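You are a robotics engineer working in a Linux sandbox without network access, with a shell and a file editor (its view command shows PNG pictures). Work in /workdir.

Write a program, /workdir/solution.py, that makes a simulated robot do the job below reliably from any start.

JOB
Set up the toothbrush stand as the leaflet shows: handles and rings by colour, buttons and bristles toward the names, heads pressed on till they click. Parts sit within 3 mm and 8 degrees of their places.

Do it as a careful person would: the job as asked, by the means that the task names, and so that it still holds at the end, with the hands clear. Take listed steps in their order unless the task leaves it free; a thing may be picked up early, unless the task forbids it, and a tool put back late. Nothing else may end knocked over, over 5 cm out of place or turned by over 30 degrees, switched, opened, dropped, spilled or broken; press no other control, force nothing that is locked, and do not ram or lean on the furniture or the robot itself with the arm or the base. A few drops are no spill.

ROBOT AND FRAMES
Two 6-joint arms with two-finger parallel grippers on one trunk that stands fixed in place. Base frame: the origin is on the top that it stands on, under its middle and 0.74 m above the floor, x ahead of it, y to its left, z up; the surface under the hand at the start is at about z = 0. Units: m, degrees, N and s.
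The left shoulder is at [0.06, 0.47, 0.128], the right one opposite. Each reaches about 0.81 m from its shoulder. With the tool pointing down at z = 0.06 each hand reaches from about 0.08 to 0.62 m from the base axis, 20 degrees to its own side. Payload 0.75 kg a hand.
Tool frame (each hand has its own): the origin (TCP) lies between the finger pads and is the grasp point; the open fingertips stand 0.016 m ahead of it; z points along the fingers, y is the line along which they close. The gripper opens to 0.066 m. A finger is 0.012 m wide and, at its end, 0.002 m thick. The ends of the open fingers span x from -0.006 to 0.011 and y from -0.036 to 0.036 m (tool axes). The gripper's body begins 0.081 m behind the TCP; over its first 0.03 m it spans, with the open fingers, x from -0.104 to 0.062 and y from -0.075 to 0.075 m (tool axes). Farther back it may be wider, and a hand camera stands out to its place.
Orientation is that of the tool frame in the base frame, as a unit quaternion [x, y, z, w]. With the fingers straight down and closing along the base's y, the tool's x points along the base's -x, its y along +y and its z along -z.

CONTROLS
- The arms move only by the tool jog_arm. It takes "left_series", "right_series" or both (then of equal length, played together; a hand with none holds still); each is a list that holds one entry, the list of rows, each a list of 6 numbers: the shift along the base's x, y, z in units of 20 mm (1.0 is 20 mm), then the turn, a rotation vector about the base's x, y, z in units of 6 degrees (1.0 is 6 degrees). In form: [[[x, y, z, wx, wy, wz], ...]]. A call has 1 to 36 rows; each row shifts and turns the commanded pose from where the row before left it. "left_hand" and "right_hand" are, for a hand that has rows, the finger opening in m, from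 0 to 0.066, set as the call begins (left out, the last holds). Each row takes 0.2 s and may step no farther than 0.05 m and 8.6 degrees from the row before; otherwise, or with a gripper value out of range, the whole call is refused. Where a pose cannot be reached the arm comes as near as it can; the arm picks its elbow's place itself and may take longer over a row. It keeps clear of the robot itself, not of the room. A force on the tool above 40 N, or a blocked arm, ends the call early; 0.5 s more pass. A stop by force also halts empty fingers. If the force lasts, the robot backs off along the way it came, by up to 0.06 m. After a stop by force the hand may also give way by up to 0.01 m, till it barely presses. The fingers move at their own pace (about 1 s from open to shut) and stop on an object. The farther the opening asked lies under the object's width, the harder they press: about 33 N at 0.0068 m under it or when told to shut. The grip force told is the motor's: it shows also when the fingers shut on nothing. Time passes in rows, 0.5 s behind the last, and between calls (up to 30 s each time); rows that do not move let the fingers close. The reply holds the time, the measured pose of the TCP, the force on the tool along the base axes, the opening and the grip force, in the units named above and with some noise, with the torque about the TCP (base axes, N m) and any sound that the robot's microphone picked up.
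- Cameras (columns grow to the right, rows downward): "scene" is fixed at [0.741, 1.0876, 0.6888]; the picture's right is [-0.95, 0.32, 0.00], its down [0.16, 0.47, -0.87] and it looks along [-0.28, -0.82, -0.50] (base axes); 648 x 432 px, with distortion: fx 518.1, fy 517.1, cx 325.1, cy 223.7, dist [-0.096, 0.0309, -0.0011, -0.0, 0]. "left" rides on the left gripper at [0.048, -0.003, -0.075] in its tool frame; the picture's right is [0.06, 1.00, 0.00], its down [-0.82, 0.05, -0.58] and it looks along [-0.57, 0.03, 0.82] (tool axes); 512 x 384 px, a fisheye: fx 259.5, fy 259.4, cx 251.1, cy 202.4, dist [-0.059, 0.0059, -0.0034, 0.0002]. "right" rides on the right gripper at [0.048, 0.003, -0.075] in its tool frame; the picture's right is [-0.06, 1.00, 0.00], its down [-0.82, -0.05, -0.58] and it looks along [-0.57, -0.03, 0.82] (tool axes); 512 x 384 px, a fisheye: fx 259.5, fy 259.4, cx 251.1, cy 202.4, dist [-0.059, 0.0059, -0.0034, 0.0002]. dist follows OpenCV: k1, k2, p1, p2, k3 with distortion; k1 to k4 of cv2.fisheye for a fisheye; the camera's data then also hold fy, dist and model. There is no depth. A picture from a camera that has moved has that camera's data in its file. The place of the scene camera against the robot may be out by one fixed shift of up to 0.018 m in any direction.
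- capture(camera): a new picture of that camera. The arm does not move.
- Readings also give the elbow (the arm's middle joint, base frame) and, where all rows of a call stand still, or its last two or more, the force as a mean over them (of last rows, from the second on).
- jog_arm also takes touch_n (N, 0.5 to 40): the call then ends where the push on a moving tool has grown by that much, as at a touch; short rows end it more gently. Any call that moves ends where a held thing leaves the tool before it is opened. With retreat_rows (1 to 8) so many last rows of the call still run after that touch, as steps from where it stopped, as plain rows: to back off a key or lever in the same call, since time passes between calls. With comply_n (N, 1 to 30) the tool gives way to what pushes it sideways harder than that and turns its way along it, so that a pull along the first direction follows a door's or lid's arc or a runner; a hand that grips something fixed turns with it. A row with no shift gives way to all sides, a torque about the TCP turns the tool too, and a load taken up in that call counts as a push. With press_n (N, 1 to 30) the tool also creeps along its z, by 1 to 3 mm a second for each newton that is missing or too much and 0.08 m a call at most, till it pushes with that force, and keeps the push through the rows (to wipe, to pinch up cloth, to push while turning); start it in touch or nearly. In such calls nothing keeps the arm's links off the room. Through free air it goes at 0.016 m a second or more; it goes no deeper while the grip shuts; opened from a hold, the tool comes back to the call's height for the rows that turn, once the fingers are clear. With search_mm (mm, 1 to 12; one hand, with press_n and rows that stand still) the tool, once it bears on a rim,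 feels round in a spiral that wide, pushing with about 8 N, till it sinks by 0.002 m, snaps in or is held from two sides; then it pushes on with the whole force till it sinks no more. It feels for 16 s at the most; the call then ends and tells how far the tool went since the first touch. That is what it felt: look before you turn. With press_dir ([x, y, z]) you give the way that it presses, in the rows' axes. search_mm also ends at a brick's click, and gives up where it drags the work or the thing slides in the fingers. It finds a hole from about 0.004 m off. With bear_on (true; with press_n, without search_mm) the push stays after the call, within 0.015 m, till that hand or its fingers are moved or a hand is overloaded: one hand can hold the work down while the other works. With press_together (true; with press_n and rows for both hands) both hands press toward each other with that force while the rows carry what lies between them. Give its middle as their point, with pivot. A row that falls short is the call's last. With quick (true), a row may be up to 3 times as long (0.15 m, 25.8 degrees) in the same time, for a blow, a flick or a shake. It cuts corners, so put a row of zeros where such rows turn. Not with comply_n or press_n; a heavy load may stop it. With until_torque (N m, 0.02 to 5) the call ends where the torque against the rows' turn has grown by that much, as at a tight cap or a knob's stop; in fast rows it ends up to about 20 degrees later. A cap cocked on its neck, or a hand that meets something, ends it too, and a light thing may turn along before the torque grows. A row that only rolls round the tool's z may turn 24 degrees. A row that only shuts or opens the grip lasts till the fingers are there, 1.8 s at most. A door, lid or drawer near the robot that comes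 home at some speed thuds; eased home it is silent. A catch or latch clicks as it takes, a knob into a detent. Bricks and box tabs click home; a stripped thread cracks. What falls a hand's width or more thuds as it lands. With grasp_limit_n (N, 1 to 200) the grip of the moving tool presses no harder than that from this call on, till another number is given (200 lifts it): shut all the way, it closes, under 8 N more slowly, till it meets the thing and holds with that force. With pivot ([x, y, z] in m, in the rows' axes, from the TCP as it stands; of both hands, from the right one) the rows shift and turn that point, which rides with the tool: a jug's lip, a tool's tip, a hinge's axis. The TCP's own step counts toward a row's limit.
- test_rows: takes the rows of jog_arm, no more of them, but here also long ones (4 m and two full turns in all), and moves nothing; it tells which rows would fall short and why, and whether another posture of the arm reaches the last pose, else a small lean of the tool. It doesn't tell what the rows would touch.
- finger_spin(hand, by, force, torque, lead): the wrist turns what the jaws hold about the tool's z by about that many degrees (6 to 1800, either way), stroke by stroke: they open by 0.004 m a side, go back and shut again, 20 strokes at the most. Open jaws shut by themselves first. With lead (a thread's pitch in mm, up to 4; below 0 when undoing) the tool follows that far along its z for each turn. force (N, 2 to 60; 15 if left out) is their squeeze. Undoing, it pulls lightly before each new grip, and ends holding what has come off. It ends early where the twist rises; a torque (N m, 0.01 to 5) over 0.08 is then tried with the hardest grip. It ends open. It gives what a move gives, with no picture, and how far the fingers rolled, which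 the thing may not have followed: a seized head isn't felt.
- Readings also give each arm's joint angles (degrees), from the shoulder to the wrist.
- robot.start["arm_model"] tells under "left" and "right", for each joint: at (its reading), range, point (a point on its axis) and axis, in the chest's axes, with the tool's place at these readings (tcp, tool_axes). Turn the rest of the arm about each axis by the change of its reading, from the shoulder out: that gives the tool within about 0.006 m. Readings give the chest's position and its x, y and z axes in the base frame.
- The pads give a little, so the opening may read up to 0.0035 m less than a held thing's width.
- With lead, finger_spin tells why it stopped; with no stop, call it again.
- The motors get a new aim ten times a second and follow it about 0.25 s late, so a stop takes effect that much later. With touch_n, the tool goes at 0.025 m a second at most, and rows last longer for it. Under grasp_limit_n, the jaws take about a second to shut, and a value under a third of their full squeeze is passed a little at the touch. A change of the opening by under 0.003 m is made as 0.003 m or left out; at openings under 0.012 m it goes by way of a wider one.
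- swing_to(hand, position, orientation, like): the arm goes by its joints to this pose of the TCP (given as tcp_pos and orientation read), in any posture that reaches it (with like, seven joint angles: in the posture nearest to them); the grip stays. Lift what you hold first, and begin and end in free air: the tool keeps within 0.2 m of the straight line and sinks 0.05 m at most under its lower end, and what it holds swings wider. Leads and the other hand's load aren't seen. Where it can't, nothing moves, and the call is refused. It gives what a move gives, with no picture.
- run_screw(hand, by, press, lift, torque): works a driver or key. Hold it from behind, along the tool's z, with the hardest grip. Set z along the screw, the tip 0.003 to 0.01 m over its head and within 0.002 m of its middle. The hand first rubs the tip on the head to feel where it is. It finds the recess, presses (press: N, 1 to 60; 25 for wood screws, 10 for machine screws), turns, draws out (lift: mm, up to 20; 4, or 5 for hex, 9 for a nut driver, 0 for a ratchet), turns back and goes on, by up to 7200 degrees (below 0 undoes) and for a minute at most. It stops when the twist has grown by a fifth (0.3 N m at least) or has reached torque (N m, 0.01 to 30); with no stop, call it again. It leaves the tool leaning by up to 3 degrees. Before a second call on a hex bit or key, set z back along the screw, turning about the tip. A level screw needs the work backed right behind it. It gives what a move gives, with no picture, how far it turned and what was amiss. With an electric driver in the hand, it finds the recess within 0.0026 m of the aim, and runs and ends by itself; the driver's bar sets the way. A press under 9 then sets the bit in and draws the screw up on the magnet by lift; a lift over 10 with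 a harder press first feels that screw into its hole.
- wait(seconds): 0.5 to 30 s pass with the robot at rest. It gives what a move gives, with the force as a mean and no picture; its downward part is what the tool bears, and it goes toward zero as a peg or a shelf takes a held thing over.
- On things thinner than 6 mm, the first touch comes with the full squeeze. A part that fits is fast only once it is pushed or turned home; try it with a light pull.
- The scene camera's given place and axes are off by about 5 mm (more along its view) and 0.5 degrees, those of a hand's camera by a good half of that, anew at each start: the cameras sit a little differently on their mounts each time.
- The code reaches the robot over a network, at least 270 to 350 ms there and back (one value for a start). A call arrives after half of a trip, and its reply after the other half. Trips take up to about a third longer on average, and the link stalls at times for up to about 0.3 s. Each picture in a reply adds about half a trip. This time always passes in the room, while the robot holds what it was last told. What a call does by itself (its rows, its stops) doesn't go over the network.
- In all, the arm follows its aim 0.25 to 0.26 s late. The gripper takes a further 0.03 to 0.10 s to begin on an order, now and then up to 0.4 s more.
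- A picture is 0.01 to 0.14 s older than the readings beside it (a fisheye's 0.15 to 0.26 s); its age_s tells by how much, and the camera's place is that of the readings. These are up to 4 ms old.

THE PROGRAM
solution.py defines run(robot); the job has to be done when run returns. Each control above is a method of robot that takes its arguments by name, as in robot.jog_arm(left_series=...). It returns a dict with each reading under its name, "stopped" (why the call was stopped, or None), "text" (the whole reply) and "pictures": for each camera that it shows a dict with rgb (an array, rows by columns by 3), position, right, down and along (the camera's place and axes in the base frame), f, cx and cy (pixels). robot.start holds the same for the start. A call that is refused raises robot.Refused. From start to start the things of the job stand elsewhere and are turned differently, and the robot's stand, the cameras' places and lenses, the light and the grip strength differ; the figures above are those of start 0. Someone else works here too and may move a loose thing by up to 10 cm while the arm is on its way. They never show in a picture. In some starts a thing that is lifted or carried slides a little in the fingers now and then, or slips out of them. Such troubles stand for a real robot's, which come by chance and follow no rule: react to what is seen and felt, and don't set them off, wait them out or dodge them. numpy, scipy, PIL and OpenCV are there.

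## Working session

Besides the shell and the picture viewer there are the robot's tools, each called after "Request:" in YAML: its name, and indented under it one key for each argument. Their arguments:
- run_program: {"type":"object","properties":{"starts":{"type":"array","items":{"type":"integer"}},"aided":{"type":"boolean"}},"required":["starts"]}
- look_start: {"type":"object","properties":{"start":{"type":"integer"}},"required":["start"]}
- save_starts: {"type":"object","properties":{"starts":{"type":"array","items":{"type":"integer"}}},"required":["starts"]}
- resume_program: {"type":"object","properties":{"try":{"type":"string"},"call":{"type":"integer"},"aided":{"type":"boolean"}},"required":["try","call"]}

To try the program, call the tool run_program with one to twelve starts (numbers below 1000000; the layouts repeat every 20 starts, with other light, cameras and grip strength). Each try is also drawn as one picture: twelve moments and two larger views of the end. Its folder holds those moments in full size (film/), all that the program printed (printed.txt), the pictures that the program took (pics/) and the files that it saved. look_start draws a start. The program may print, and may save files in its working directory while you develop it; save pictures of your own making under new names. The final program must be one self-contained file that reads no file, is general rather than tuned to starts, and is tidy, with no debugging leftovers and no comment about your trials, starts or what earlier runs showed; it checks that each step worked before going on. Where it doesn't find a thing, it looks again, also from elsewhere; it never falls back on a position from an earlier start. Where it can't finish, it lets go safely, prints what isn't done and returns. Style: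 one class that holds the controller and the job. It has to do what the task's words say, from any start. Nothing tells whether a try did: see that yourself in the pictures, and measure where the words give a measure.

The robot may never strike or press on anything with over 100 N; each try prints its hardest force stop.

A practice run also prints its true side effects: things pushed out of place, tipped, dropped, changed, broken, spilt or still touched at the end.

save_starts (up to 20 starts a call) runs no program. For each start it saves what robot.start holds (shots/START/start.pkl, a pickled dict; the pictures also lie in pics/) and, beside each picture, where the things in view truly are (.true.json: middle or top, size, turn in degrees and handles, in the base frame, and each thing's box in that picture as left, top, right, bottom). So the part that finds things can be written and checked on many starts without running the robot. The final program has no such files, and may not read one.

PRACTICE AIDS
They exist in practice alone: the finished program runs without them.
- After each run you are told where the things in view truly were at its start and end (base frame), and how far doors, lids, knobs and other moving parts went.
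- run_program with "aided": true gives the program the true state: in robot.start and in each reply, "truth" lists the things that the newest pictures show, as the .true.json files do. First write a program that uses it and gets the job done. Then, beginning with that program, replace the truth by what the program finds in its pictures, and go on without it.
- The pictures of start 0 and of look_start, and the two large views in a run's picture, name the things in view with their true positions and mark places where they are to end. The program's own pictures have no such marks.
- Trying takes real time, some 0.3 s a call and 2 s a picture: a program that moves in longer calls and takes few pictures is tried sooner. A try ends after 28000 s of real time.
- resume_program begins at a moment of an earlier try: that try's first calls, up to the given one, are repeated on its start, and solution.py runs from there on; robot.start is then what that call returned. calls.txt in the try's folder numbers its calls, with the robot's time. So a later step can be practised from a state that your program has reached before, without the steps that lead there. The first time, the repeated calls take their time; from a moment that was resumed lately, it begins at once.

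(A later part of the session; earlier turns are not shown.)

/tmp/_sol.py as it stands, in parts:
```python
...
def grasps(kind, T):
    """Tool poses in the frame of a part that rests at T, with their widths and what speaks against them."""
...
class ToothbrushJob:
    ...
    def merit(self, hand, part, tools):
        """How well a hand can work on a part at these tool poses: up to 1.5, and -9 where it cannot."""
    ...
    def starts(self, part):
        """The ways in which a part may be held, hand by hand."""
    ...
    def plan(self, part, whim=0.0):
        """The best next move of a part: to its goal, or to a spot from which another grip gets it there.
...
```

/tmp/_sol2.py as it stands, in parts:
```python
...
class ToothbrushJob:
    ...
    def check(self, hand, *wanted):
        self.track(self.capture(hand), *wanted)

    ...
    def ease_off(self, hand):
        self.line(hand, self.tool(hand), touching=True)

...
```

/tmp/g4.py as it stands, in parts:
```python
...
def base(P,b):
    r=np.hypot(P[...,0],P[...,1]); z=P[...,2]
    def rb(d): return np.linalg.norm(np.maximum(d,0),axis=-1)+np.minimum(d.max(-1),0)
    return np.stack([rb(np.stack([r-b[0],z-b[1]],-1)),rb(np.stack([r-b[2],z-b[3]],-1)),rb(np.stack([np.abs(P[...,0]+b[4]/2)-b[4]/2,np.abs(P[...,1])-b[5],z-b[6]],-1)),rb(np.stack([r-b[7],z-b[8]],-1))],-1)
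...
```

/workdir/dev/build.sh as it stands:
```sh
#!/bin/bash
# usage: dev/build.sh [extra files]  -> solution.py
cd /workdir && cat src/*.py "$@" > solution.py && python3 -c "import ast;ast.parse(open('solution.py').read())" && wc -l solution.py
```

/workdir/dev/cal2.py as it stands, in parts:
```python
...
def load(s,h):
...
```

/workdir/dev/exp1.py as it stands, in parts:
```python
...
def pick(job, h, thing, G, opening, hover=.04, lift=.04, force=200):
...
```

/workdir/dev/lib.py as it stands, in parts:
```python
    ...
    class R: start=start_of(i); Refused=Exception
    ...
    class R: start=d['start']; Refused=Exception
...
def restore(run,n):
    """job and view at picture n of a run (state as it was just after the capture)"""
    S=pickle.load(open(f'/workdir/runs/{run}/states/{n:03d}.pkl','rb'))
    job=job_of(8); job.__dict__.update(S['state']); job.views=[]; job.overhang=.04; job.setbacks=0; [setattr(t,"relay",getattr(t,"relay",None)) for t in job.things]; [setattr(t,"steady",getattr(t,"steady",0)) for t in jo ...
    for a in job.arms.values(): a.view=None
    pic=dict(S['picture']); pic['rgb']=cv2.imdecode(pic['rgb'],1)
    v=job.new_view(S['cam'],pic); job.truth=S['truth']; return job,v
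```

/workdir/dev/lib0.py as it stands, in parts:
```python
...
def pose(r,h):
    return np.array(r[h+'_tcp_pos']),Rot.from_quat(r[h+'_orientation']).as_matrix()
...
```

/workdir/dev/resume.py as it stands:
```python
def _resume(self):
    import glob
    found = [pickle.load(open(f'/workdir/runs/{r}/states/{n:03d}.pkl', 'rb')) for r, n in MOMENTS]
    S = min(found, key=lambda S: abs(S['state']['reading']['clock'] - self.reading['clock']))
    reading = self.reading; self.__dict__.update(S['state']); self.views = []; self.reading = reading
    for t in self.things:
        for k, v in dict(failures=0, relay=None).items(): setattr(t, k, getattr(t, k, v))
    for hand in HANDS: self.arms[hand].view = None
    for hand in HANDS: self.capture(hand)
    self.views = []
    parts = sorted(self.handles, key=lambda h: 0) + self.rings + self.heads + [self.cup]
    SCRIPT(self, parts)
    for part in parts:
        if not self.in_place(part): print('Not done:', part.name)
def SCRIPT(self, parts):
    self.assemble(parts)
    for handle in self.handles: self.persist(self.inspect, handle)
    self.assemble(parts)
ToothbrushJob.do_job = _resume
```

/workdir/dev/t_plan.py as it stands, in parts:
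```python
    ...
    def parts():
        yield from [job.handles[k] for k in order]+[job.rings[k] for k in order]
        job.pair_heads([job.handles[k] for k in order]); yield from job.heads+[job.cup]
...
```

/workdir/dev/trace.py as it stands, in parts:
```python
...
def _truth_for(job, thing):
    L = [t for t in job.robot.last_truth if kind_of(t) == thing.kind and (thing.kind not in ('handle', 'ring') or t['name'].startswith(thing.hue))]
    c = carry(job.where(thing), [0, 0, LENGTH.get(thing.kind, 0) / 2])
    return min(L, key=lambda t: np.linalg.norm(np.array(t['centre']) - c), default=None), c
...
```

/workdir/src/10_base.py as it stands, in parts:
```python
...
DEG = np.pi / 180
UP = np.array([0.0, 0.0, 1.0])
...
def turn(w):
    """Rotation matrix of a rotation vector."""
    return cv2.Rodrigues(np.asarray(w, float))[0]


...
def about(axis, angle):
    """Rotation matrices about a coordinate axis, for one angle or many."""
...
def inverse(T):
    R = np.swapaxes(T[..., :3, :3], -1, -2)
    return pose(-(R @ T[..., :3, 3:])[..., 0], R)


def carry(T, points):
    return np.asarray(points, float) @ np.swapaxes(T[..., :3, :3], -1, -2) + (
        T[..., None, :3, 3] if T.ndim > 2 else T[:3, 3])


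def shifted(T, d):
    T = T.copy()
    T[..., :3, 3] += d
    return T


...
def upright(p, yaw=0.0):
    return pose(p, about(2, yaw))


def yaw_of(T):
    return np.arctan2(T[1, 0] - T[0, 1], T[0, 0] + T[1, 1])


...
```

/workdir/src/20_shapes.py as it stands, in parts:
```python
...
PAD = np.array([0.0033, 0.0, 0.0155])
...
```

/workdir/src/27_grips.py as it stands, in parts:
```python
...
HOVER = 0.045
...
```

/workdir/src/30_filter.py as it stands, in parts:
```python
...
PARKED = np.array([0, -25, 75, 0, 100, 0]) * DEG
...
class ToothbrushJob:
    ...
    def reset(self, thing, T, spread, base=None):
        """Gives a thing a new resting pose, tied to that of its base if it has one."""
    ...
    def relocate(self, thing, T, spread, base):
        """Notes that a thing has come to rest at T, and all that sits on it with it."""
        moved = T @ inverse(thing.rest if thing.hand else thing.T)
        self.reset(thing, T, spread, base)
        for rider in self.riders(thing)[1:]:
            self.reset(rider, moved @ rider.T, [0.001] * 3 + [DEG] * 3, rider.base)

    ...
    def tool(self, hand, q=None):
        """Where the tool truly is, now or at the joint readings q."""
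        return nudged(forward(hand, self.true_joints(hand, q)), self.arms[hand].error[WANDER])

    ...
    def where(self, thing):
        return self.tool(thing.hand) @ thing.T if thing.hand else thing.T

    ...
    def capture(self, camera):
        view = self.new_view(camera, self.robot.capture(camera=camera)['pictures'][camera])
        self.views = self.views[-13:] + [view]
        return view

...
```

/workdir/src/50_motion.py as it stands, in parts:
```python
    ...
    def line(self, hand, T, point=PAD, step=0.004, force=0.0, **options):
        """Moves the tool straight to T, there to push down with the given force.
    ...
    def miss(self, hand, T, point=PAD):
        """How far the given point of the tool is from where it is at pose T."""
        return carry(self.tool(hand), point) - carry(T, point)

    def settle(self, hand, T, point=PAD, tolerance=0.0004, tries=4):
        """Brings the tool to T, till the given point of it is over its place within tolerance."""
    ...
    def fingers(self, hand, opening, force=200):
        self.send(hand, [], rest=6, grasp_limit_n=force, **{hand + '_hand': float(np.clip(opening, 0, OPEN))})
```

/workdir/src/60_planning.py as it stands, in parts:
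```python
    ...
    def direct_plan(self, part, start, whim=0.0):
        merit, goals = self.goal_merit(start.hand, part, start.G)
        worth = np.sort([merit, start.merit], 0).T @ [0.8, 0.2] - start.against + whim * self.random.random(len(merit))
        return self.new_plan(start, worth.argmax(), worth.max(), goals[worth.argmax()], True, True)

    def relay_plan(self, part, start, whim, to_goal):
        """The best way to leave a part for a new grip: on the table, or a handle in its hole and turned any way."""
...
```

```bash
cd /workdir && sed -n 1,200p src/30_filter.py
```

```text
# ---------------------------------------------------------------- the controller and the job

FAR = 9.0
FITTED, THERE, HIDDEN, GONE = 'fitted', 'there', 'hidden', 'gone'
OFFSETS, FLEX, MOUNT, WANDER = slice(0, 6), slice(6, 9), slice(9, 15), slice(15, 21)
FLEXING = [1, 2, 4]
WANDER_SPREAD = np.array([0.0004] * 3 + [0.15 * DEG] * 3)
ARM_SPREAD = np.r_[np.array([1.5, 0.8, 0.8, 3, 2.5, 1.5]) * DEG, np.array([0.05, 0.2, 0.4]) * DEG,
                   [0.004] * 3, [0.35 * DEG] * 3, WANDER_SPREAD]
SAG = np.array([0, 0.13, 0.16, 0.6, 0.5, 0]) * DEG
FRICTION = np.array([0.29, 0.1, 0.45, 0.08, 0.1, 0.36]) * DEG
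FRICTION_PER_LOAD = np.array([0, 0.075, 0, 0.2, 0, 0]) * DEG
JOINT_SETS = (np.arange(1, 64)[:, None] >> np.arange(6) & 1).astype(bool)
PARKED = np.array([0, -25, 75, 0, 100, 0]) * DEG
# How far the hand sweeps for a turn of each joint, and how high it may be lifted at the two ends of a way.
SWEEP = np.array([0.5, 0.5, 0.35, 0.12, 0.15, 0.06])
LIFTS = ((0, 0), (0.05, 0), (0, 0.05), (0.05, 0.05), (0.12, 0.05), (0.05, 0.12), (0.12, 0.12), (0.2, 0.1), (0.1, 0.2),
         (0.2, 0.2), (0.28, 0.28))
HEIGHTS = {'leaflet': 0.275, 'stand': 0.04, 'block': 0.04, 'board': 0.04, 'cup': 0.08, 'handle': 0.16, 'ring': 0.02, 'head': 0.095}
SLIDE_ON_TABLE = np.array([0.002, 0.002, 0.0001, 0.0005, 0.0005, 1.2 * DEG])
SLIDE_IN_SEAT = np.array([0.0007, 0.0007, 0.0015, DEG, DEG, DEG])
SLACK_IN_STAND = {'handle': (0.7,), 'cup': (1, 3, 6)}
SLIDE_IN_HAND = np.array([0.0007, 0.0003, 0.0007, DEG, 1.5 * DEG, DEG])
SLIDE_UNSEEN = np.array([0.002, 0.0002, 0.002, 0.3 * DEG, 4 * DEG, 0.3 * DEG])
SLIDE_IN_GRASP = np.array([0.0003, 0.003, 0.0003, 1.5 * DEG, 0.8 * DEG, 1.5 * DEG])
SLIDE_IN_RELEASE = np.array([0.0003, 0.0003, 0.0012, 0.5 * DEG, 0.5 * DEG, 4 * DEG])
JOSTLE = np.array([0.0002, 0.0002, 0.0003, 0.3 * DEG, 0.3 * DEG, 2 * DEG])
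BASES = np.array([[0.0, -0.59], [0.15, 0.59]])


class ToothbrushJob:
    """Holds the robot, what is known of the table, and the steps of the job.

    One Kalman filter holds the poses of all things together with what is wrong in the readings of
    the arms and in the places of the cameras. Every picture is fitted with the known outlines and
    fed to it, so the arms grow more exact as the work goes on.
    """

    def __init__(self, robot):
        self.robot = robot
        self.reading = robot.start
        self.covariance = np.zeros((0, 0))
        self.things = []
        self.table = np.array([[-0.35, -0.59], [0.75, 0.59]])
        self.ceiling, self.overhang = HEIGHTS['leaflet'], 0.04
        self.random = np.random.default_rng(0)
        self.arms = {hand: self.new_arm(hand) for hand in HANDS}
        for hand in HANDS:
            self.guess_aim(hand)
        self.scene = Record(error=np.zeros(6), slot=self.new_slot([0.009] * 3 + [0.6 * DEG] * 3), blues=[], light=4.9)
        self.stand, self.leaflet, self.board, self.block, self.cup = map(
            self.new_thing, ('stand', 'leaflet', 'board', 'block', 'cup'))
        self.handles, self.rings = ([self.new_thing(kind, colour) for colour in COLOURS] for kind in ('handle', 'ring'))
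        self.heads = [self.new_thing('head') for _ in COLOURS]
        for part, seat in zip(self.handles + [self.cup], SEATS['stand']):
            part.holder, part.seat = self.stand, seat
        for ring, handle in zip(self.rings, self.handles):
            ring.holder, ring.seat = handle, SHOULDER_Z * UP
        self.views, self.given_up, self.setbacks = [], [], 0

    # ------------------------------------------------------------ the filter

    def new_slot(self, spread):
        n = len(self.covariance)
        self.covariance = np.pad(self.covariance, (0, len(spread)))
        self.covariance[n:, n:] = np.diag(np.square(spread))
        return slice(n, n + len(spread))

    def new_arm(self, hand):
        read = self.read_pose(hand)
        q = self.read_joints(hand)
        return Record(error=np.zeros(21), slot=self.new_slot(ARM_SPREAD), q=q,
                      mount=inverse(read) @ self.given_pose(self.robot.start['pictures'][hand]),
                      aim=None, lag=None, doubt=None, opening=self.reading[hand + '_gripper_width'],
                      pictured=None, view=None, load=None, trail=[], barred=[], blues=[], light=4.9)

    def new_thing(self, kind, colour=None):
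        thing = Record(slot=self.new_slot(np.zeros(6)), name=f'{colour} {kind}' if colour else kind, kind=kind,
                       hue=colour or HUE_OF[kind], T=pose(-UP), hand=None, base=None, lost=True, fits=0, facing=0,
                       verdict=HIDDEN, missed=0, steady=0, excused=False, rest=None, relay=None, holder=None, seat=None,
                       clicked=False, unsure=False, tries=0, failures=0)
        self.things.append(thing)
        return thing

    def reset(self, thing, T, spread, base=None):
        """Gives a thing a new resting pose, tied to that of its base if it has one."""
        thing.T, thing.hand, thing.base, thing.lost, thing.missed = T, None, base, False, 0
        self.covariance[thing.slot, :] = self.covariance[:, thing.slot] = 0
        if base:
            tie = lever(T[:3, 3] - base.T[:3, 3])
            self.covariance[thing.slot, :] = tie @ self.covariance[base.slot, :]
            self.covariance[:, thing.slot] = self.covariance[:, base.slot] @ tie.T
        self.loosen(thing, spread)

    def attach(self, part, hand, grip):
        """Notes that a part now rides with a tool, whose pads have drawn its point grip to their middle."""
        tool, change = self.tool(hand), np.eye(len(self.covariance))
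        change[part.slot] -= lever(part.T[:3, 3] - tool[:3, 3]) @ self.tool_slope(hand)
        change[part.slot] = np.kron(np.eye(2), tool[:3, :3].T) @ change[part.slot]
        self.covariance = change @ self.covariance @ change.T
        part.rest, part.T, part.hand, part.base = part.T, inverse(tool) @ part.T, hand, None
        self.arms[hand].load, part.unsure, part.tries = part, part.kind == 'head', 0
        rocking = by_stem(part.kind, inverse(part.T))
        self.loosen(part, SLIDE_IN_GRASP * [1, 1, 1, 1 + rocking, 1 + rocking, 1 + rocking])
        H, spread = np.zeros((2, len(self.covariance))), np.array([0.0002, (0.5 + 4 * rocking) * DEG])
        H[:, part.slot] = lever(part.T[:3, :3] @ grip)[1], np.r_[0, 0, 0, np.cross(part.T[:3, 2], [0, 1, 0])]
        self.correct(H / spread[:, None], -np.array([carry(part.T, grip)[1], part.T[1, 2]]) / spread)

    def relocate(self, thing, T, spread, base):
        """Notes that a thing has come to rest at T, and all that sits on it with it."""
        moved = T @ inverse(thing.rest if thing.hand else thing.T)
        self.reset(thing, T, spread, base)
        for rider in self.riders(thing)[1:]:
            self.reset(rider, moved @ rider.T, [0.001] * 3 + [DEG] * 3, rider.base)

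    def riders(self, thing):
        """A thing and all that sits on it."""
        return [thing] + [rider for other in self.things if other.base is thing for rider in self.riders(other)]

    def bases(self, thing):
        """All that a thing sits on, from the top down."""
        return [thing.base] + self.bases(thing.base) if thing.base else []

    def loosen(self, thing, spread):
        """Doubts the pose of a thing along with those of its riders; a held thing turns about the pads."""
        ties = np.zeros((len(self.covariance), 6))
        for rider in [thing] if thing.hand else self.riders(thing):
            ties[rider.slot] = lever(rider.T[:3, 3] - (PAD if thing.hand else thing.T[:3, 3])) * spread
        self.covariance += ties @ ties.T
        thing.steady = 0

    def correct(self, H, miss):
        """Takes in measurements that are scaled to a spread of one."""
        PH = self.covariance @ H.T
        gain = np.linalg.solve(H @ PH + np.eye(len(miss)), PH.T).T
        step = gain @ miss
        self.covariance = self.covariance - gain @ PH.T
        self.covariance = (self.covariance + self.covariance.T) / 2
        for owner in (*self.arms.values(), self.scene):
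            owner.error = owner.error + step[owner.slot]
        for thing in self.things:
            thing.T = nudged(thing.T, step[thing.slot])

    def joint_error(self, hand, q):
        error = self.arms[hand].error
        total = error[OFFSETS].copy()
        total[FLEXING] += error[FLEX] * self.flex_load(hand, q)
        return total

    @staticmethod
    def flex_load(hand, q):
        return weight_torque(hand, q)[FLEXING] - [8.0, 4.3, 0.0]

    def true_joints(self, hand, q=None):
        q = self.arms[hand].q if q is None else q
        return q + self.joint_error(hand, q)

    def tool(self, hand, q=None):
        """Where the tool truly is, now or at the joint readings q."""
        return nudged(forward(hand, self.true_joints(hand, q)), self.arms[hand].error[WANDER])

    def tool_slope(self, hand, q=None):
        """How the tool's true pose changes with the filter's state."""
        arm = self.arms[hand]
        q = arm.q if q is None else q
        J = jacobian(hand, self.true_joints(hand, q))
        slope = np.zeros((6, len(self.covariance)))
        slope[:, arm.slot] = np.hstack([J, J[:, FLEXING] * self.flex_load(hand, q), np.zeros((6, 6)), np.eye(6)])
        return slope

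    def mount(self, hand):
        """The camera's pose in the tool's frame."""
        return nudged(self.arms[hand].mount, self.arms[hand].error[MOUNT])

    def where(self, thing):
        return self.tool(thing.hand) @ thing.T if thing.hand else thing.T

    def thing_slope(self, thing):
        slope = np.zeros((6, len(self.covariance)))
        if thing.hand:
            tool = self.tool(thing.hand)
            slope = lever(tool[:3, :3] @ thing.T[:3, 3]) @ self.tool_slope(thing.hand)
        if thing.slot:
            slope[:, thing.slot] = np.kron(np.eye(2), tool[:3, :3]) if thing.hand else np.eye(6)
        return slope

    def aim_view(self, view):
        """Sets the view's pose from the filter and returns how it changes with the state."""
        if view.name == 'scene':
            view.T = nudged(view.given, self.scene.error)
            slope = np.zeros((6, len(self.covariance)))
            slope[:, self.scene.slot] = np.eye(6)
            return slope
        arm, q = self.arms[view.name], view.stances[view.name][0]
        tool = self.tool(view.name, q)
        view.T = tool @ self.mount(view.name)
        slope = lever(view.T[:3, 3] - tool[:3, 3]) @ self.tool_slope(view.name, q)
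        slope[:, arm.slot][:, MOUNT] = np.kron(np.eye(2), tool[:3, :3])
```

```bash
cd /workdir && cat > /tmp/t180.py <<'EOF'
exec(open('/workdir/dev/lib.py').read())
def scene180():
    job,v=restore('020_start60',200)
    for t in job.things: print(t.name,t.T[:3,3].round(3),round(yaw_of(t.T)/DEG),t.hand,t.base and t.base.name,t.clicked,t.holder and t.holder.name)
    print(job.table,job.ceiling)
    return job
job=scene180()
EOF
OMP_NUM_THREADS=1 python3 /tmp/t180.py
```

```text
stand [ 0.457 -0.109  0.001] 69 None None False None
leaflet [0.187 0.04  0.   ] 96 None None False None
board [0.473 0.222 0.   ] 95 None None False None
block [ 0.399 -0.319  0.   ] -90 None None False None
cup [0.463 0.342 0.002] 73 None None False stand
teal handle [ 0.411 -0.226  0.01 ] 68 None stand False stand
blue handle [ 0.432 -0.174  0.01 ] 67 None stand False stand
pink handle [ 0.451 -0.123  0.01 ] 69 None stand False stand
yellow handle [ 0.472 -0.073  0.01 ] 66 None stand False stand
teal ring [ 0.411 -0.226  0.128] 69 None teal handle False teal handle
blue ring [ 0.432 -0.174  0.128] 69 None blue handle False blue handle
pink ring [ 0.451 -0.123  0.128] 69 None pink handle False pink handle
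yellow ring [ 0.472 -0.072  0.128] 68 None yellow handle False yellow handle
head [ 0.472 -0.072  0.137] 70 None yellow handle True yellow handle
head [0.047 0.    0.059] 89 right None False pink handle
head [0.501 0.252 0.012] 96 None board False blue handle
head [0.56  0.257 0.012] 97 None board False teal handle
[[-0.03 -0.7 ]
 [ 0.68  0.59]] 0
```

```bash
cd /workdir && cat > /tmp/t180.py <<'EOF'
exec(open('/workdir/dev/lib.py').read())
def lying(p,axis_yaw,roll):
    z=np.array([np.cos(axis_yaw),np.sin(axis_yaw),0]); R=np.c_[np.cross(np.cross(z,UP),z),np.cross(z,UP),z]
    R[:,0]=np.cross(R[:,1],R[:,2]); R=R@about(2,roll)
    return pose(np.r_[p,0.0065]-0.04*z,R)
def scene180():
    job,v=restore('020_start60',200)
    h=job.heads[1]; job.arms['right'].load=None; h.hand=None
    for a in job.arms.values(): a.q=PARKED.copy()
    T=lying([0.368,0.097],131*DEG,0)
    if T[0,1]<0: T=lying([0.368,0.097],131*DEG,np.pi)
    job.reset(h,T,[.001]*6); h.fits=3; h.facing=3
    return job,h
if __name__=='__main__':
    job,h=scene180(); print(h.T)
    for s in job.starts(h):
        print(s.hand,len(s.G)); 
        for G,m,a in zip(s.G,s.merit,s.against): print('  pitch',round(np.arccos(np.clip(-G[2,2],-1,1))/DEG*(-1 if G[2,0]>0 else 1)),'h',carry(G,PAD)[2].round(3),'merit %.2f against %.2f'%(m,a))
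    for k in range(3):
        t=time.time()
        try: p=job.plan(h,0.3*k); print(p.hand,p.worth,p.final,p.target[:3,3])
        except Setback as e: print(e)
        print(time.time()-t)
    for s in job.starts(h): print(job.direct_plan(h,s).worth, [round(job.relay_plan(h,s,0,True).worth,2) for _ in range(4)])
EOF
OMP_NUM_THREADS=1 python3 /tmp/t180.py
```

```text
[[ 0.      0.7547 -0.6561  0.3942]
 [ 0.      0.6561  0.7547  0.0668]
 [ 1.      0.      0.      0.0065]
 [ 0.      0.      0.      1.    ]]
left 6
  pitch -90 h 0.028 merit 1.50 against 1.87
  pitch -75 h 0.026 merit 1.50 against 1.80
  pitch -60 h 0.024 merit 1.33 against 1.72
  pitch -90 h 0.04 merit 1.50 against 2.07
  pitch -75 h 0.038 merit 1.50 against 2.00
  pitch -60 h 0.036 merit 1.28 against 1.92
no way to handle the head
7.941411256790161
no way to handle the head
8.080834865570068
no way to handle the head
8.349713325500488
-8.649612404390178 [np.float64(-11.62), np.float64(-11.62), np.float64(-11.62), np.float64(-11.62)]
```

```bash
cd /workdir && sed -n 503,520p runs/033_start180/calls.txt; cat > solution.py <<'EOF'
import numpy as np
def run(robot):
    s=robot.start
    print({k:s[k] for k in ('clock','left_tcp_pos','left_orientation','left_ft_force','left_gripper_width','left_finger_force')})
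    for c in ('left','scene'):
        r=robot.capture(camera=c)
        print(c,[{k:t[k] for k in t if k in ('centre','yaw','tilt','foot_top_z','size')} for t in r['truth'] if 'head' in t['name'] and abs(t['centre'][1]-.06)<.06])
EOF
```

```text
503 1411.0 s jog_arm
504 1411.3 s capture
505 1420.3 s jog_arm
506 1421.8 s jog_arm
507 1424.8 s jog_arm
508 1425.1 s capture
509 1427.6 s jog_arm
510 1429.5 s jog_arm
511 1431.0 s jog_arm
512 1432.9 s jog_arm
513 1434.9 s jog_arm
514 1436.4 s jog_arm
515 1438.5 s jog_arm
516 1440.8 s jog_arm
517 1444.7 s jog_arm
518 1445.1 s capture
519 1448.7 s jog_arm
520 1449.1 s capture
```

Request:
resume_program:
  try: "033_start180"
  call: 515
  aided: true

```text
start 180: the program ran to its end; ended at 1440 s after 2 calls; force stops 0; side effects: sonic head2 is still touched; picture: runs/034_start180/film.png
truly, at the start (base frame, m): toothbrush stand middle [0.45, -0.105, 0.015], turned 69.0 degrees; teal brush handle middle [0.364, -0.315, 0.08], turned 76.0 degrees; teal marker ring middle [0.569, 0.119, 0.004], turned -133.0 degrees; blue brush handle middle [0.484, -0.314, 0.08], turned 99.0 degrees; blue marker ring middle [0.354, 0.192, 0.016], turned -147.0 degrees; pink brush handle middle [0.304, -0.316, 0.08], turned 84.0 degrees; pink marker ring middle [0.64, 0.149, 0.004], turned -26.0 degrees; yellow brush handle middle [0.424, -0.315, 0.08], turned 106.0 degrees; yellow marker ring middle [0.463, 0.192, 0.016], turned 122.0 degrees; green rinse cup middle [0.453, 0.344, 0.038], turned -28.0 degrees; fresh brush head middle [0.553, 0.261, 0.052], turned 95.0 degrees; fresh brush head middle [0.494, 0.255, 0.052], turned 95.0 degrees; fresh brush head middle [0.434, 0.25, 0.052], turned 95.0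 degrees; fresh brush head middle [0.374, 0.245, 0.052], turned 95.0 degrees; leaflet middle [0.177, 0.051, 0.133], turned 96.0 degrees; blue clamp collar middle [0.38, 0.95, 0.012], turned 90.0 degrees
truly, at the end (base frame, m): toothbrush stand middle [0.45, -0.105, 0.015], turned 69.0 degrees; teal brush handle middle [0.405, -0.221, 0.084], turned 68.0 degrees; teal marker ring middle [0.405, -0.221, 0.132], turned 23.0 degrees; blue brush handle middle [0.425, -0.17, 0.084], turned 70.0 degrees; blue marker ring middle [0.425, -0.17, 0.132], turned -32.0 degrees; pink brush handle middle [0.445, -0.119, 0.084], turned 69.0 degrees; pink marker ring middle [0.444, -0.119, 0.132], turned -86.0 degrees; yellow brush handle middle [0.464, -0.067, 0.084], turned 73.0 degrees; yellow marker ring middle [0.464, -0.067, 0.132], turned 24.0 degrees; green rinse cup middle [0.453, 0.344, 0.038], turned -28.0 degrees; fresh brush head middle [0.549, 0.265, 0.052], turned 96.0 degrees; fresh brush head middle [0.466, -0.068, 0.178], turned 69.0 degrees; fresh brush head middle [0.373, 0.055, 0.041], turned -169.0 degrees; fresh brush head middle [0.37, 0.247, 0.052], turned 96.0 degrees; leaflet middle [0.177, 0.051, 0.133], turned 96.0 degrees; peg board middle [0.46, 0.228, 0.014], turned 96.0 degrees
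{'clock': 1438.5, 'left_tcp_pos': [0.3782, 0.0564, 0.0753], 'left_orientation': [0.635, 0.771, -0.04, 0.037], 'left_ft_force': [0.1, -1.4, 0.1], 'left_gripper_width': 0.0106, 'left_finger_force': 3.7}
left [{'centre': [0.373, 0.055, 0.041], 'size': [0.013, 0.018, 0.08], 'yaw': -169.0, 'tilt': 2, 'foot_top_z': [0.0, 0.081]}]
scene [{'centre': [0.373, 0.055, 0.041], 'size': [0.013, 0.018, 0.08], 'yaw': -169.0, 'tilt': 2, 'foot_top_z': [0.0, 0.081]}]
```

```bash
cd /workdir && cat > solution.py <<'EOF'
import numpy as np
def run(robot):
    def show(tag):
        r=robot.capture(camera='left')
        print(tag,r['clock'],r['left_tcp_pos'],r['left_gripper_width'],r['left_finger_force'],[{k:t[k] for k in t if k in ('centre','yaw','tilt','foot_top_z')} for t in r['truth'] if 'head' in t['name'] and abs(t['centre'][1]-.06)<.06])
    robot.jog_arm(left_series=[[[0]*6]*6],left_hand=0.03,grasp_limit_n=2)
    show('open')
    show('open')
EOF
```

```text
(no output)
```

Request:
resume_program:
  try: "033_start180"
  call: 515
  aided: true

```text
start 180: the program crashed; ended at 1442 s after 2 calls; force stops 0; side effects: none; picture: runs/035_start180/film.png
truly, at the start (base frame, m): toothbrush stand middle [0.45, -0.105, 0.015], turned 69.0 degrees; teal brush handle middle [0.364, -0.315, 0.08], turned 76.0 degrees; teal marker ring middle [0.569, 0.119, 0.004], turned -133.0 degrees; blue brush handle middle [0.484, -0.314, 0.08], turned 99.0 degrees; blue marker ring middle [0.354, 0.192, 0.016], turned -147.0 degrees; pink brush handle middle [0.304, -0.316, 0.08], turned 84.0 degrees; pink marker ring middle [0.64, 0.149, 0.004], turned -26.0 degrees; yellow brush handle middle [0.424, -0.315, 0.08], turned 106.0 degrees; yellow marker ring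 middle [0.463, 0.192, 0.016], turned 122.0 degrees; green rinse cup middle [0.453, 0.344, 0.038], turned -28.0 degrees; fresh brush head middle [0.553, 0.261, 0.052], turned 95.0 degrees; fresh brush head middle [0.494, 0.255, 0.052], turned 95.0 degrees; fresh brush head middle [0.434, 0.25, 0.052], turned 95.0 degrees; fresh brush head middle [0.374, 0.245, 0.052], turned 95.0 degrees; leaflet middle [0.177, 0.051, 0.133], turned 96.0 degrees; blue clamp collar middle [0.38, 0.95, 0.012], turned 90.0 degrees
truly, at the end (base frame, m): toothbrush stand middle [0.45, -0.105, 0.015], turned 69.0 degrees; teal brush handle middle [0.405, -0.221, 0.084], turned 68.0 degrees; teal marker ring middle [0.405, -0.221, 0.132], turned 23.0 degrees; blue brush handle middle [0.425, -0.17, 0.084], turned 70.0 degrees; blue marker ring middle [0.425, -0.17, 0.132], turned -32.0 degrees; pink brush handle middle [0.445, -0.119, 0.084], turned 69.0 degrees; pink marker ring middle [0.444, -0.119, 0.132], turned -86.0 degrees; yellow brush handle middle [0.464, -0.067, 0.084], turned 73.0 degrees; yellow marker ring middle [0.464, -0.067, 0.132], turned 24.0 degrees; green rinse cup middle [0.453, 0.344, 0.038], turned -28.0 degrees; fresh brush head middle [0.549, 0.265, 0.052], turned 96.0 degrees; fresh brush head middle [0.466, -0.068, 0.178], turned 69.0 degrees; fresh brush head middle [0.363, 0.1, 0.006], turned 131.0 degrees; fresh brush head middle [0.37, 0.247, 0.052], turned 96.0 degrees; leaflet middle [0.177, 0.051, 0.133], turned 96.0 degrees; peg board middle [0.46, 0.228, 0.014], turned 96.0 degrees
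Traceback (most recent call last):
  File "solution.py", line 7, in run
    show('open')
    ~~~~^^^^^^^^
  File "solution.py", line 5, in show
    print(tag,r['clock'],r['left_tcp_pos'],r['left_gripper_width'],r['left_finger_force'],[{k:t[k] for k in t if k in ('centre','yaw','tilt','foot_top_z')} for t in r['truth'] if 'head' in t['name'] and abs(t['centre'][1]-.06)<.06])
              ~^^^^^^^^^
KeyError: 'clock'
```

```bash
cd /workdir && grep -n -A9 "set_down head" runs/030_start178/trace.txt | cut -c1-220 | head -40; cat dev/calls.py; sed -n 1,140p src/57_tracking.py
```

```text
370:478 [1075s] set_down head1* 
371-   #151 l stan:F(0.24,0.70,0.95,55,2)e[-4,-4,0]y-1 boar:F cup:F head2:F head1*:F(0.79,0.94,0.87,75,0)e[-3,-2,1]y-0q0.72/0.00
372-   #152 r boar:F head2:F head1*:F(0.52,0.87,1.00,33,2)e[-1,-2,0]y-0q0.95/0.00
373-   #153 r head1*:F(0.52,0.72,0.97,29,13)e[-1,-1,0]y-0q0.91/0.00
374-   #154 l cup:F head1*:H()e[-1,-1,-1]y0
375-490 [1110s] let_go head1*  
376-   shut 0.0107 4.5
377-   #155 l boar:T cup:F head2:F head1:F head1:-0~2.0
378-495 [1118s] study head1
379-   #156 l head1:F(0.90,0.58)e[-3,-3,0]y-0 head1:-0~2.0
--
427:559 [1268s] set_down head2* 
428-   #173 l stan:F(0.30,1.00,1.00,112,1)e[-4,-4,0]y-1 head2*:F(0.72,0.34)e[-4,-3,-1]y-0q0.81/0.00 head2*:-1~2.0
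429-   #174 r stan:F(0.23,0.98,1.00,89,8)e[-5,-4,0]y-1 boar:F head2*:F(0.00,0.00,0.96,23,2)e[-4,-3,0]y-0q0.89/0.00
430-   #175 l stan:F(0.28,1.00,1.00,108,1)e[-5,-4,0]y-1 head2*:H()e[-4,-3,0]y0
431-570 [1301s] let_go head2*  
432-   shut 0.0107 4.5
433-   #176 l stan:F(0.30,1.00,1.00,112,0)e[-5,-4,0]y-1 boar:F head2:F head2:-1~2.0
434-575 [1308s] study head2
435-   #177 l stan:F(0.20,0.98,1.00,69,1)e[-5,-4,0]y-1 boar:T head2:F(0.81,0.99,0.89,93,1)e[-4,-4,0]y-1
436-   in_place head2 False [ 197.1 -138.4    0.   101.6] 3 e[-4,-4,0]y-1
--
484:641 [1483s] set_down head3* 
485-   #195 l stan:F(0.29,1.00,0.98,91,4)e[-4,-3,0]y-1 bloc:T head3*:F(0.82,0.98,0.89,75,0)e[-4,-5,-3]y1q0.76/0.00
486-   #196 r stan:F(0.40,0.94,0.99,72,3)e[-4,-3,0]y-1 boar:T head3*:F(0.49,0.99,1.00,35,3)e[-4,-3,0]y1q0.95/0.00
487-   #197 r stan:F(0.34,1.00,1.00,77,2)e[-4,-3,0]y-1 boar:T bloc:F head3*:F(0.51,0.99,1.00,38,3)e[-4,-3,0]y1q0.95/0.00
488-   #198 l stan:F(0.25,1.00,1.00,78,1)e[-4,-3,0]y-1 bloc:T head3*:H()e[-4,-1,0]y1t2/2
489-654 [1518s] let_go head3*  
490-   shut 0.0107 5.5
491-   #199 l stan:F(0.28,0.99,0.98,91,2)e[-4,-3,0]y-1 leaf:T bloc:F head3:F head3:-1~2.0
492-659 [1525s] study head3
493-   #200 l head3:F(0.91,0.79)e[-4,-3,0]y-0 head3:-0~2.0
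import pickle,sys,numpy as np
L=pickle.load(open(f'/workdir/runs/{sys.argv[1]}/log.pkl','rb'))
for i in range(int(sys.argv[2])-1,int(sys.argv[3])):
    n,kw,r,_=L[i]
    if n!='jog_arm': print(i+1,n,kw.get('camera','')); continue
    h='left' if 'left_series' in kw else 'right'; rows=np.array(kw[h+'_series'][0])
    extra=[l[:230] for l in r['text'].split('\n') if not l.startswith(('clock','left_','right_','chest','left joints allow','right joints allow','stops so far', 'hardest press'))]
    print(i+1,h[0],len(rows),r[h+'_tcp_pos'],np.array(r[h+'_joint angles'])[[0,1,3,4,5,6]].round().astype(int),r[h+'_ft_force'],r[h+'_gripper_width'],*extra)

    # ------------------------------------------------------------ keeping track of things

    def slides(self, view, part):
        """The likeliest new poses of a held part: turned about the line of the pads, and shifted along their faces."""
        slope = np.stack(np.gradient(cv2.GaussianBlur(view.image, (0, 0), 0.8), axis=(1, 0)), -1)
        across = np.linalg.norm(slope @ about(2, np.arange(8) * np.pi / 8)[:, :2, 0].T.astype(np.float32), axis=2)
        edges = ndimage.maximum_filter(np.clip((across - np.roll(across, 4, -1)) / 4, 0, 1), (3, 3, 1))
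        free, tool = 1 - self.hidden_mask(view, part), self.tool(part.hand)
        axis = self.where(part)[:3, 2]
        slip = np.arange(0, SLIP[part.kind], 0.0006)
        down, aside = np.stack(np.meshgrid(np.r_[slip, -slip[1:]], np.arange(-2, 3) * 0.002)).reshape(2, -1)
        shifts, pivot = np.outer(down, axis) + np.outer(aside, np.cross(axis, tool[:3, 1])), PAD - [0, 0, 0.005]
        found = []
        for angle in np.arange(-45, 46, 1.5) * DEG:
            T = tool @ pose(pivot, about(1, angle)) @ pose(-pivot) @ part.T
            eye = carry(inverse(T), view.T[:3, 3])
            points, along = outline(part.kind, eye, 4 * np.linalg.norm(eye) / view.focal[0])[:2]
            du, dv = (project(view, carry(T, points + 1e-4 * along)) - project(view, carry(T, points))).T
            ways = np.round(np.arctan2(du, -dv) * 8 / np.pi).astype(int) % 8
            uv = project(view, carry(T, points) + shifts[:, None])
            u, v = np.moveaxis(np.round(uv).astype(int).clip(0, np.array(free.shape[::-1]) - 1), -1, 0)
            score = (edges[v, u, ways] * free[v, u]).sum(1) / (free[v, u].sum(1) + 0.2 * len(points) + 1)
            score -= 0.1 * np.abs(angle) + 0.04 * np.abs(down) / SLIP[part.kind] + 20 * np.abs(aside)
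            found.append((score.max(), shifted(T, shifts[score.argmax()])))
        return [T for _, T in sorted(found, key=lambda one: -one[0])[:12:2]]

    def find_in_hand(self, view, part):
        """Tells whether a held part has slid between the pads, and notes where to."""
        tool, here, own = self.tool(part.hand), self.where(part), view.name == part.hand
        vague = own and part.kind == 'head'

        def fitted(T, prior):
            fit = self.fit(view, part, T, prior)
            if not fit:
                return 0, T
            T = nudged(T, fit.nudge)
            telling, turned = 0.1 + (fit.normals[:, 1] * own) ** 2 + (not own), np.linalg.norm(np.cross(T[:3, 2], here[:3, 2]))
            return telling @ fit.good / (telling.sum() + 2) - (0.8 if vague else 0.15) * min(turned, 0.15), T

        unmoved = fitted(here, self.seeming_doubt(view, part))[0]
        part.slid = (unmoved, 0)  # DEV
        if unmoved > (0.45 if vague else 0.7 if own else 0.8) or not (own or unmoved):
            return False
        free = np.kron(np.eye(2), tool[:3, :3]) * SLIDE_IN_HAND
        quality, T = max((fitted(T, free @ free.T) for T in [here] + self.slides(view, part)), key=lambda one: one[0])
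        part.slid = (unmoved, quality)  # DEV
        if quality < max(unmoved + (0.18 if own else 0.1), 0.55):
            return False
        part.T, part.unsure = inverse(tool) @ T, True
        self.loosen(part, SLIDE_IN_HAND)
        fit = self.fit(view, part, T, self.seeming_doubt(view, part))
        return bool(fit) and self.absorb(view, part, fit)

    def view_from_side(self, part, *wanted):
        """Has the other hand look at a held part that may have slid: its own hand sees poorly how it leans."""
        if not part.unsure:
            return
        hand, views, fitted = OTHER[part.hand], [], 0
        points = np.tile(carry(self.where(part), np.linspace(0.05, 1, 5)[:, None] * LENGTH[part.kind] * UP), (2, 1))
        normals = unit(np.repeat([1, -1], 5)[:, None] * self.tool(part.hand)[:3, 1] + 0.3 * UP)
        self.loosen(part, SLIDE_UNSEEN)
        for attempt in range(5):
            before = part.T
            view = self.look(hand, points, (0.14, 0.25 + 0.07 * attempt), views=views, skip=[part],
                             normals=normals if attempt < 3 else None)
            if view:
                views.append(view)
                self.track(view, part, *wanted)
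                fitted += part.verdict == FITTED
                settled = np.linalg.norm(gap(before, part.T)[:3]) < 0.0025 and not by_stem(part.kind, inverse(part.T))
                if part.verdict == FITTED and (settled or fitted > 1):
                    break
        part.unsure = False
        self.park(hand)

    def measure(self, view, thing):
        """Observes a thing; if the view does not fit, tries whether it has slid a little."""
        if thing.hand:
            return FITTED if self.find_in_hand(view, thing) else self.observe(view, thing)
        verdict = self.observe(view, thing)
        if verdict in (FITTED, HIDDEN) or thing.kind == 'leaflet':
            return verdict
        kept = self.covariance.copy(), thing.steady
        for scale in SLACK_IN_STAND.get(thing.kind, (1, 3)) if thing.base is self.stand else (1, 3):
            self.loosen(thing, scale * (SLIDE_IN_SEAT if thing.base and thing.kind != 'ring' else SLIDE_ON_TABLE))
            if self.observe(view, thing, 0.72) == FITTED:
                return FITTED
        self.covariance, thing.steady = kept
        return verdict

    def track(self, view, *wanted):
        """Measures the wanted things and all else that a view shows close by; raises a setback if one is gone."""
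        eye = view.T[:3, 3]
        far = [np.linalg.norm(self.where(thing)[:3, 3] - eye) / (0.3 if thing.kind in PROFILES else 0.6) for thing in self.things]
        rank = [(thing.hand != view.name, bool(thing.hand), thing.kind not in SLABS, self.is_worn(thing), thing not in wanted, d)
                for thing, d in zip(self.things, far)]
        for i in sorted(range(len(rank)), key=rank.__getitem__):
            thing = self.things[i]
            thing.verdict = HIDDEN
            if thing.lost or any(base.lost or base.hand for base in self.bases(thing)) or (far[i] > 1 and thing not in wanted):
                continue
            if thing.hand == view.name and thing.kind == 'head' and not thing.unsure:
                continue
            urgent = thing in wanted or thing.hand or thing.kind in SLABS
            thing.verdict = (self.see_ring if self.is_worn(thing) else self.measure if urgent else self.observe)(view, thing)
            thing.fits += thing.verdict == FITTED
            if thing.verdict == FITTED or (thing.hand and thing.verdict != GONE):
                self.see_facing(view, thing)
            if thing.verdict == GONE and not thing.clicked:
                thing.missed += 3 if thing in wanted and not thing.hand and not self.is_worn(thing) else 1
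                thing.unsure = True
            elif thing.verdict == FITTED or (thing.verdict == THERE and not thing.hand):
                thing.missed, thing.excused = 0, False
            if thing.missed > 2 and not thing.hand:
                thing.lost = view.veto = True
        if view.veto:
            self.views = [kept for kept in self.views if kept.veto]
            raise Setback('something is not where it was')

    @staticmethod
    def is_worn(thing):
        return thing.kind == 'ring' and thing.base is thing.holder

    def see_facing(self, view, thing):
        if thing.kind in FACED and tilt_of(self.where(thing)) < 15 * DEG:
            (self.see_button if thing.kind == 'handle' else self.see_bristles)(view, thing)

    def check(self, hand, *wanted):
        self.track(self.capture(hand), *wanted)

    def features(self, thing):
        """Points of a thing that a view of it should show."""
        if thing.kind == 'stand':
            return carry(thing.T, np.c_[HOLE_X, np.zeros(5), np.full(5, 0.034)])
        if thing.kind in SLABS:
            return carry(thing.T, box_corners(SLABS[thing.kind] * [0.5, 0.5, 1])[1::2] + 0.004 * UP)
        if self.is_worn(thing):
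            return self.features(thing.holder)
        return carry(thing.T, np.array([0.35, 0.7, 1.0])[:, None] * LENGTH[thing.kind] * UP)
```

```bash
cd /workdir && python3 dev/calls.py 030_start178 485 494; python3 dev/calls.py 030_start178 565 574; python3 dev/calls.py 030_start178 648 658; python3 - <<'EOF'
import pickle
for n in (154,155,156): print(n,pickle.load(open(f'/workdir/runs/030_start178/states/{n:03d}.pkl','rb'))['call'])
EOF
grep -n -A9 "set_down head" runs/030_start171/trace.txt | cut -c1-200 | head -14
```

```text
485 r 36 [0.3238, -0.4711, 0.4503] [  0 -25  75   0  98   0] [4.6, -0.1, 4.8] 0.0368
486 r 3 [0.3233, -0.4712, 0.4503] [  0 -25  75   0  98   0] [3.2, 0.4, 4.4] 0.0368
487 l 11 [0.3605, 0.4333, 0.0873] [   4    1  117    5   69 -138] [-0.1, -0.8, 3.0] 0.0099
488 capture left
489 l 6 [0.3621, 0.4333, 0.0805] [   4    2  117    5   68 -138] [-2.0, -0.1, 1.5] 0.0099
490 l 8 [0.3623, 0.4333, 0.0745] [   4    3  117    5   68 -139] [-3.5, 0.4, 5.8] 0.0099
491 l 3 [0.3623, 0.4341, 0.0748] [   3    3  117    6   68 -140] [0.0, -0.9, -0.3] 0.0099
492 l 6 [0.3624, 0.434, 0.0747] [   3    3  117    6   68 -140] [3.4, -0.6, 1.6] 0.0107
493 l 6 [0.3629, 0.4337, 0.0746] [   3    3  117    6   68 -140] [2.6, -0.4, 0.2] 0.0296
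494 l 15 [0.3613, 0.4334, 0.1189] [   3   -1  113    6   77 -139] [-0.3, -0.5, -4.4] 0.0296
565 r 36 [0.3528, -0.4375, 0.4393] [ 10 -19  72  -5  98   9] [3.8, 1.7, 3.3] 0.0368
566 r 8 [0.3234, -0.4692, 0.4473] [  0 -25  75   0  98   0] [2.8, 1.5, 3.3] 0.0368
567 l 11 [0.3858, 0.0684, 0.0878] [ 54  41  54  -8  92 148] [-3.3, 5.7, 0.1] 0.0099
568 capture left
569 l 6 [0.3863, 0.0684, 0.0819] [ 54  41  55  -8  90 149] [2.8, -5.0, 2.4] 0.0099
570 l 9 [0.3857, 0.0696, 0.0752] [ 54  41  57  -8  89 149] [5.4, -6.8, 5.9] 0.0099
571 l 3 [0.3864, 0.0686, 0.0755] [ 54  41  57  -8  89 149] [3.5, -5.0, 0.9] 0.0099
572 l 6 [0.3861, 0.0695, 0.0756] [ 54  41  57  -8  89 149] [1.6, -2.6, 0.7] 0.0107
573 l 6 [0.3864, 0.0683, 0.0754] [ 54  41  57  -8  89 149] [4.9, -6.4, 0.8] 0.0296
574 l 15 [0.3863, 0.068, 0.1216] [ 54  41  48  -8  98 148] [-5.6, 7.7, -2.3] 0.0296
648 capture right
649 r 36 [0.3463, -0.4396, 0.49] [  9 -12  52  -4 110   5] [3.9, 2.1, 8.5] 0.0299
650 r 14 [0.3233, -0.4684, 0.4524] [  0 -25  74   0  98   0] [3.6, 2.2, 6.3] 0.0299
651 l 12 [0.3829, 0.0478, 0.0809] [ 50  32  72   7  67 -48] [4.8, -5.4, 1.2] 0.0099
652 capture left
653 l 5 [0.3834, 0.0474, 0.074] [ 50  33  72   7  67 -48] [-2.5, 2.7, 2.0] 0.0099
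654 l 8 [0.3845, 0.0463, 0.0699] [ 50  33  72   7  66 -48] [0.1, -0.7, 5.4] 0.0099
655 l 3 [0.3841, 0.0469, 0.0698] [ 50  33  72   7  66 -48] [-2.3, 2.3, -0.8] 0.0099
656 l 6 [0.3838, 0.0469, 0.0698] [ 50  33  72   7  66 -48] [-0.6, 1.4, -0.3] 0.0107
657 l 6 [0.3848, 0.0458, 0.0699] [ 50  33  72   7  66 -48] [4.8, -4.8, -0.1] 0.0296
658 l 15 [0.3844, 0.0457, 0.1141] [ 50  31  67   7  73 -47] [0.7, 0.3, -4.8] 0.0296
154 488
155 495
156 497
316:393 [869s] set_down head0* 
317-   #118 r stan:F(0.39,1.00,0.98,116,1)e[-8,1,0]y-1 thand:F tring:F head0*:F(0.74,0.51)e[-8,0,-1]y-2q0.77/0.00 head0*:-2~2.0
318-   #119 l stan:F(0.36,1.00,0.99,139,9)e[-8,1,0]y-1 boar:F thand:F bhand:F phand:F yhand:F yring:F head0*:T(0.62,0.98,0.59,55,-1)e[-7,0,-1]y-2q0.57/0.63
319-   #120 l stan:F(0.30,1.00,0.97,115,9)e[-8,1,0]y-1 boar:F bhand:F phand:F yhand:F bring:F head0*:F(0.68,0.97,0.76,69,1)e[-8,1,0]y-2q0.74/0.73
320-   #121 r stan:F(0.32,1.00,0.95,100,1)e[-8,1,0]y-1 thand:F tring:F head0*:H()e[-8,0,-1]y-2t1/2
321-405 [908s] let_go head0*  
322-   shut 0.0108 2.8
323-   #122 r stan:F(0.44,1.00,1.00,147,2)e[-8,1,0]y-1 thand:F bhand:F tring:F bring:F head0:F head0:-0~2.0
324-410 [915s] study head0
325-   #123 r stan:F(0.38,1.00,1.00,126,0)e[-8,1,0]y-1 bhand:F phand:F bring:F pring:F head0:F(0.66,0.81)e[-8,0,0]y-2 head0:-0~2.0
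--
374:476 [1070s] set_down head1* 
375-   #142 r stan:F(0.29,1.00,0.96,64,1)e[-8,1,0]y-1 phand:F yhand:F pring:F yring:F head1*:F(0.45,0.98,0.82,46,1)e[-9,0,-1]y0t1/2q0.62/0.00
376-   #143 l boar:F head1*:F(0.52,1.00,1.00,63,1)e[-9,0,0]y0t2/2q0.97/0.00
```

```bash
cd /workdir && cat > dev/moments.py <<'EOF'
MOMENTS=[('030_start178',156)]
SERIES=[(2,0),(-1,0),(3,0),(0,1.5),(4,0),(-2,0),(2,2.5),(0,2.5),(5,0),(-3,0),(0,3.5),(6,0),(-4,0)]
def SCRIPT(self, parts):
    h=self.heads[1]; hand='left'
    def truth(): 
        t=_truth_for(self,h)[0]; return t['tilt']
    self.check(hand,h)
    for fwd,side in SERIES:
        G,w,ag=grasps('head',h.T); m=self.merit(hand,h,h.T@G)-ag; i=m.argmax()
        self.pick(h,Record(hand=hand,T=h.T,G=G[i],width=w[i],final=False))
        h.unsure=False
        target=upright(h.rest[:3,3]*[1,1,0],yaw_of(h.rest))@pose((0,0,0),turn(np.array([fwd,side,0])*DEG))
        tool_at=lambda z: shifted(target,z*UP)@inverse(h.T)
        self.line(hand,tool_at(.012),h.T[:3,3]); self.line(hand,tool_at(.008),h.T[:3,3]); self.settle(hand,tool_at(.004),h.T[:3,3],.002)
        for z in (-.003,-.006,-.009):
            self.line(hand,tool_at(z),h.T[:3,3],step=.002,touching=True)
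            if self.miss(hand,tool_at(z),h.T[:3,3])[2]>.0018: break
        T=self.where(h); self.ease_off(hand); self.fingers(hand,0,2); self.capture(hand); t0=truth()
        E=upright((0,0,0),-yaw_of(T))@self.where(h); est=np.array([-E[1,2],E[0,2]])/DEG
        self.arms[hand].load=None; self.views=[]
        self.relocate(h,upright(T[:3,3]*[1,1,0],yaw_of(T)),[.0015,.0015,.0002,.002,.002,2*DEG],None)
        self.fingers(hand,.03,2); self.capture(hand); t1=truth()
        print((fwd,side),est.round(1),t0,t1)
        if t1>20: break
        self.line(hand,shifted(self.tool(hand),HOVER*UP),touching=True); self.check(hand,h)
    parts.clear()
EOF
dev/build.sh dev/aid.py dev/trace.py dev/resume.py dev/moments.py
```

```text
2790 solution.py
```

Request:
resume_program:
  try: "030_start178"
  call: 497
  aided: true

```text
start 178: the program ran to its end; ended at 1887 s after 215 calls; force stops 0; side effects: none; picture: runs/036_start178/film.png
truly, at the start (base frame, m): toothbrush stand middle [0.481, -0.036, 0.015], turned 80.0 degrees; teal brush handle middle [0.341, -0.371, 0.08], turned 96.0 degrees; teal marker ring middle [0.491, 0.159, 0.016], turned 74.0 degrees; blue brush handle middle [0.453, -0.329, 0.08], turned 119.0 degrees; blue marker ring middle [0.331, 0.202, 0.016], turned 64.0 degrees; pink brush handle middle [0.285, -0.392, 0.08], turned 104.0 degrees; pink marker ring middle [0.635, 0.189, 0.004], turned 129.0 degrees; yellow brush handle middle [0.397, -0.35, 0.08], turned 126.0 degrees; yellow marker ring middle [0.387, 0.193, 0.016], turned -79.0 degrees; green rinse cup middle [0.498, 0.374, 0.038], turned -149.0 degrees; fresh brush head middle [0.545, 0.23, 0.052], turned 87.0 degrees; fresh brush head middle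 [0.485, 0.232, 0.052], turned 87.0 degrees; fresh brush head middle [0.425, 0.235, 0.052], turned 87.0 degrees; fresh brush head middle [0.365, 0.238, 0.052], turned 87.0 degrees; peg board middle [0.451, 0.206, 0.014], turned 87.0 degrees; leaflet middle [0.209, -0.05, 0.133], turned 91.0 degrees
truly, at the end (base frame, m): toothbrush stand middle [0.481, -0.036, 0.015], turned 80.0 degrees; teal brush handle middle [0.459, -0.159, 0.084], turned 77.0 degrees; teal marker ring middle [0.459, -0.159, 0.132], turned 88.0 degrees; blue brush handle middle [0.468, -0.105, 0.084], turned 82.0 degrees; blue marker ring middle [0.468, -0.105, 0.132], turned 69.0 degrees; pink brush handle middle [0.479, -0.051, 0.084], turned 79.0 degrees; pink marker ring middle [0.479, -0.051, 0.132], turned 167.0 degrees; yellow brush handle middle [0.488, 0.004, 0.084], turned 80.0 degrees; yellow marker ring middle [0.489, 0.004, 0.132], turned 135.0 degrees; green rinse cup middle [0.498, 0.374, 0.038], turned -149.0 degrees; fresh brush head middle [0.535, 0.234, 0.052], turned 87.0 degrees; fresh brush head middle [0.405, 0.463, 0.006], turned -170.0 degrees; fresh brush head middle [0.415, 0.241, 0.052], turned 87.0 degrees; fresh brush head middle [0.49, 0.004, 0.178], turned 80.0 degrees; peg board middle [0.441, 0.211, 0.014], turned 87.0 degrees; handle block middle [0.372, -0.359, 0.012], turned 110.0 degrees
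(2, 0) [ 2.8 -0.8] 3 1
(-1, 0) [ 0. -0.] 0 0
(3, 0) [ 2.7 -0. ] 3 1
(0, 1.5) [-0.2 -0. ] 0 0
(4, 0) [ 5.1 -1.1] 6 1
(-2, 0) [-0.8  0.1] 1 0
(2, 2.5) [2.4 2. ] 3 1
(0, 2.5) [0.8 1.5] 2 1
(5, 0) [ 5.2 -0.6] 6 91
211 65 1231s []
```

```bash
cd /workdir && sed -i 's/^SERIES=.*/SERIES=[(-3,0),(0,3.5),(-2,2.5),(1.5,4.5),(-4,0),(0,4.5),(-3,3.5),(-5,0),(1.5,5.5),(-6,0)]/' dev/moments.py && dev/build.sh dev/aid.py dev/trace.py dev/resume.py dev/moments.py
```

```text
2790 solution.py
```

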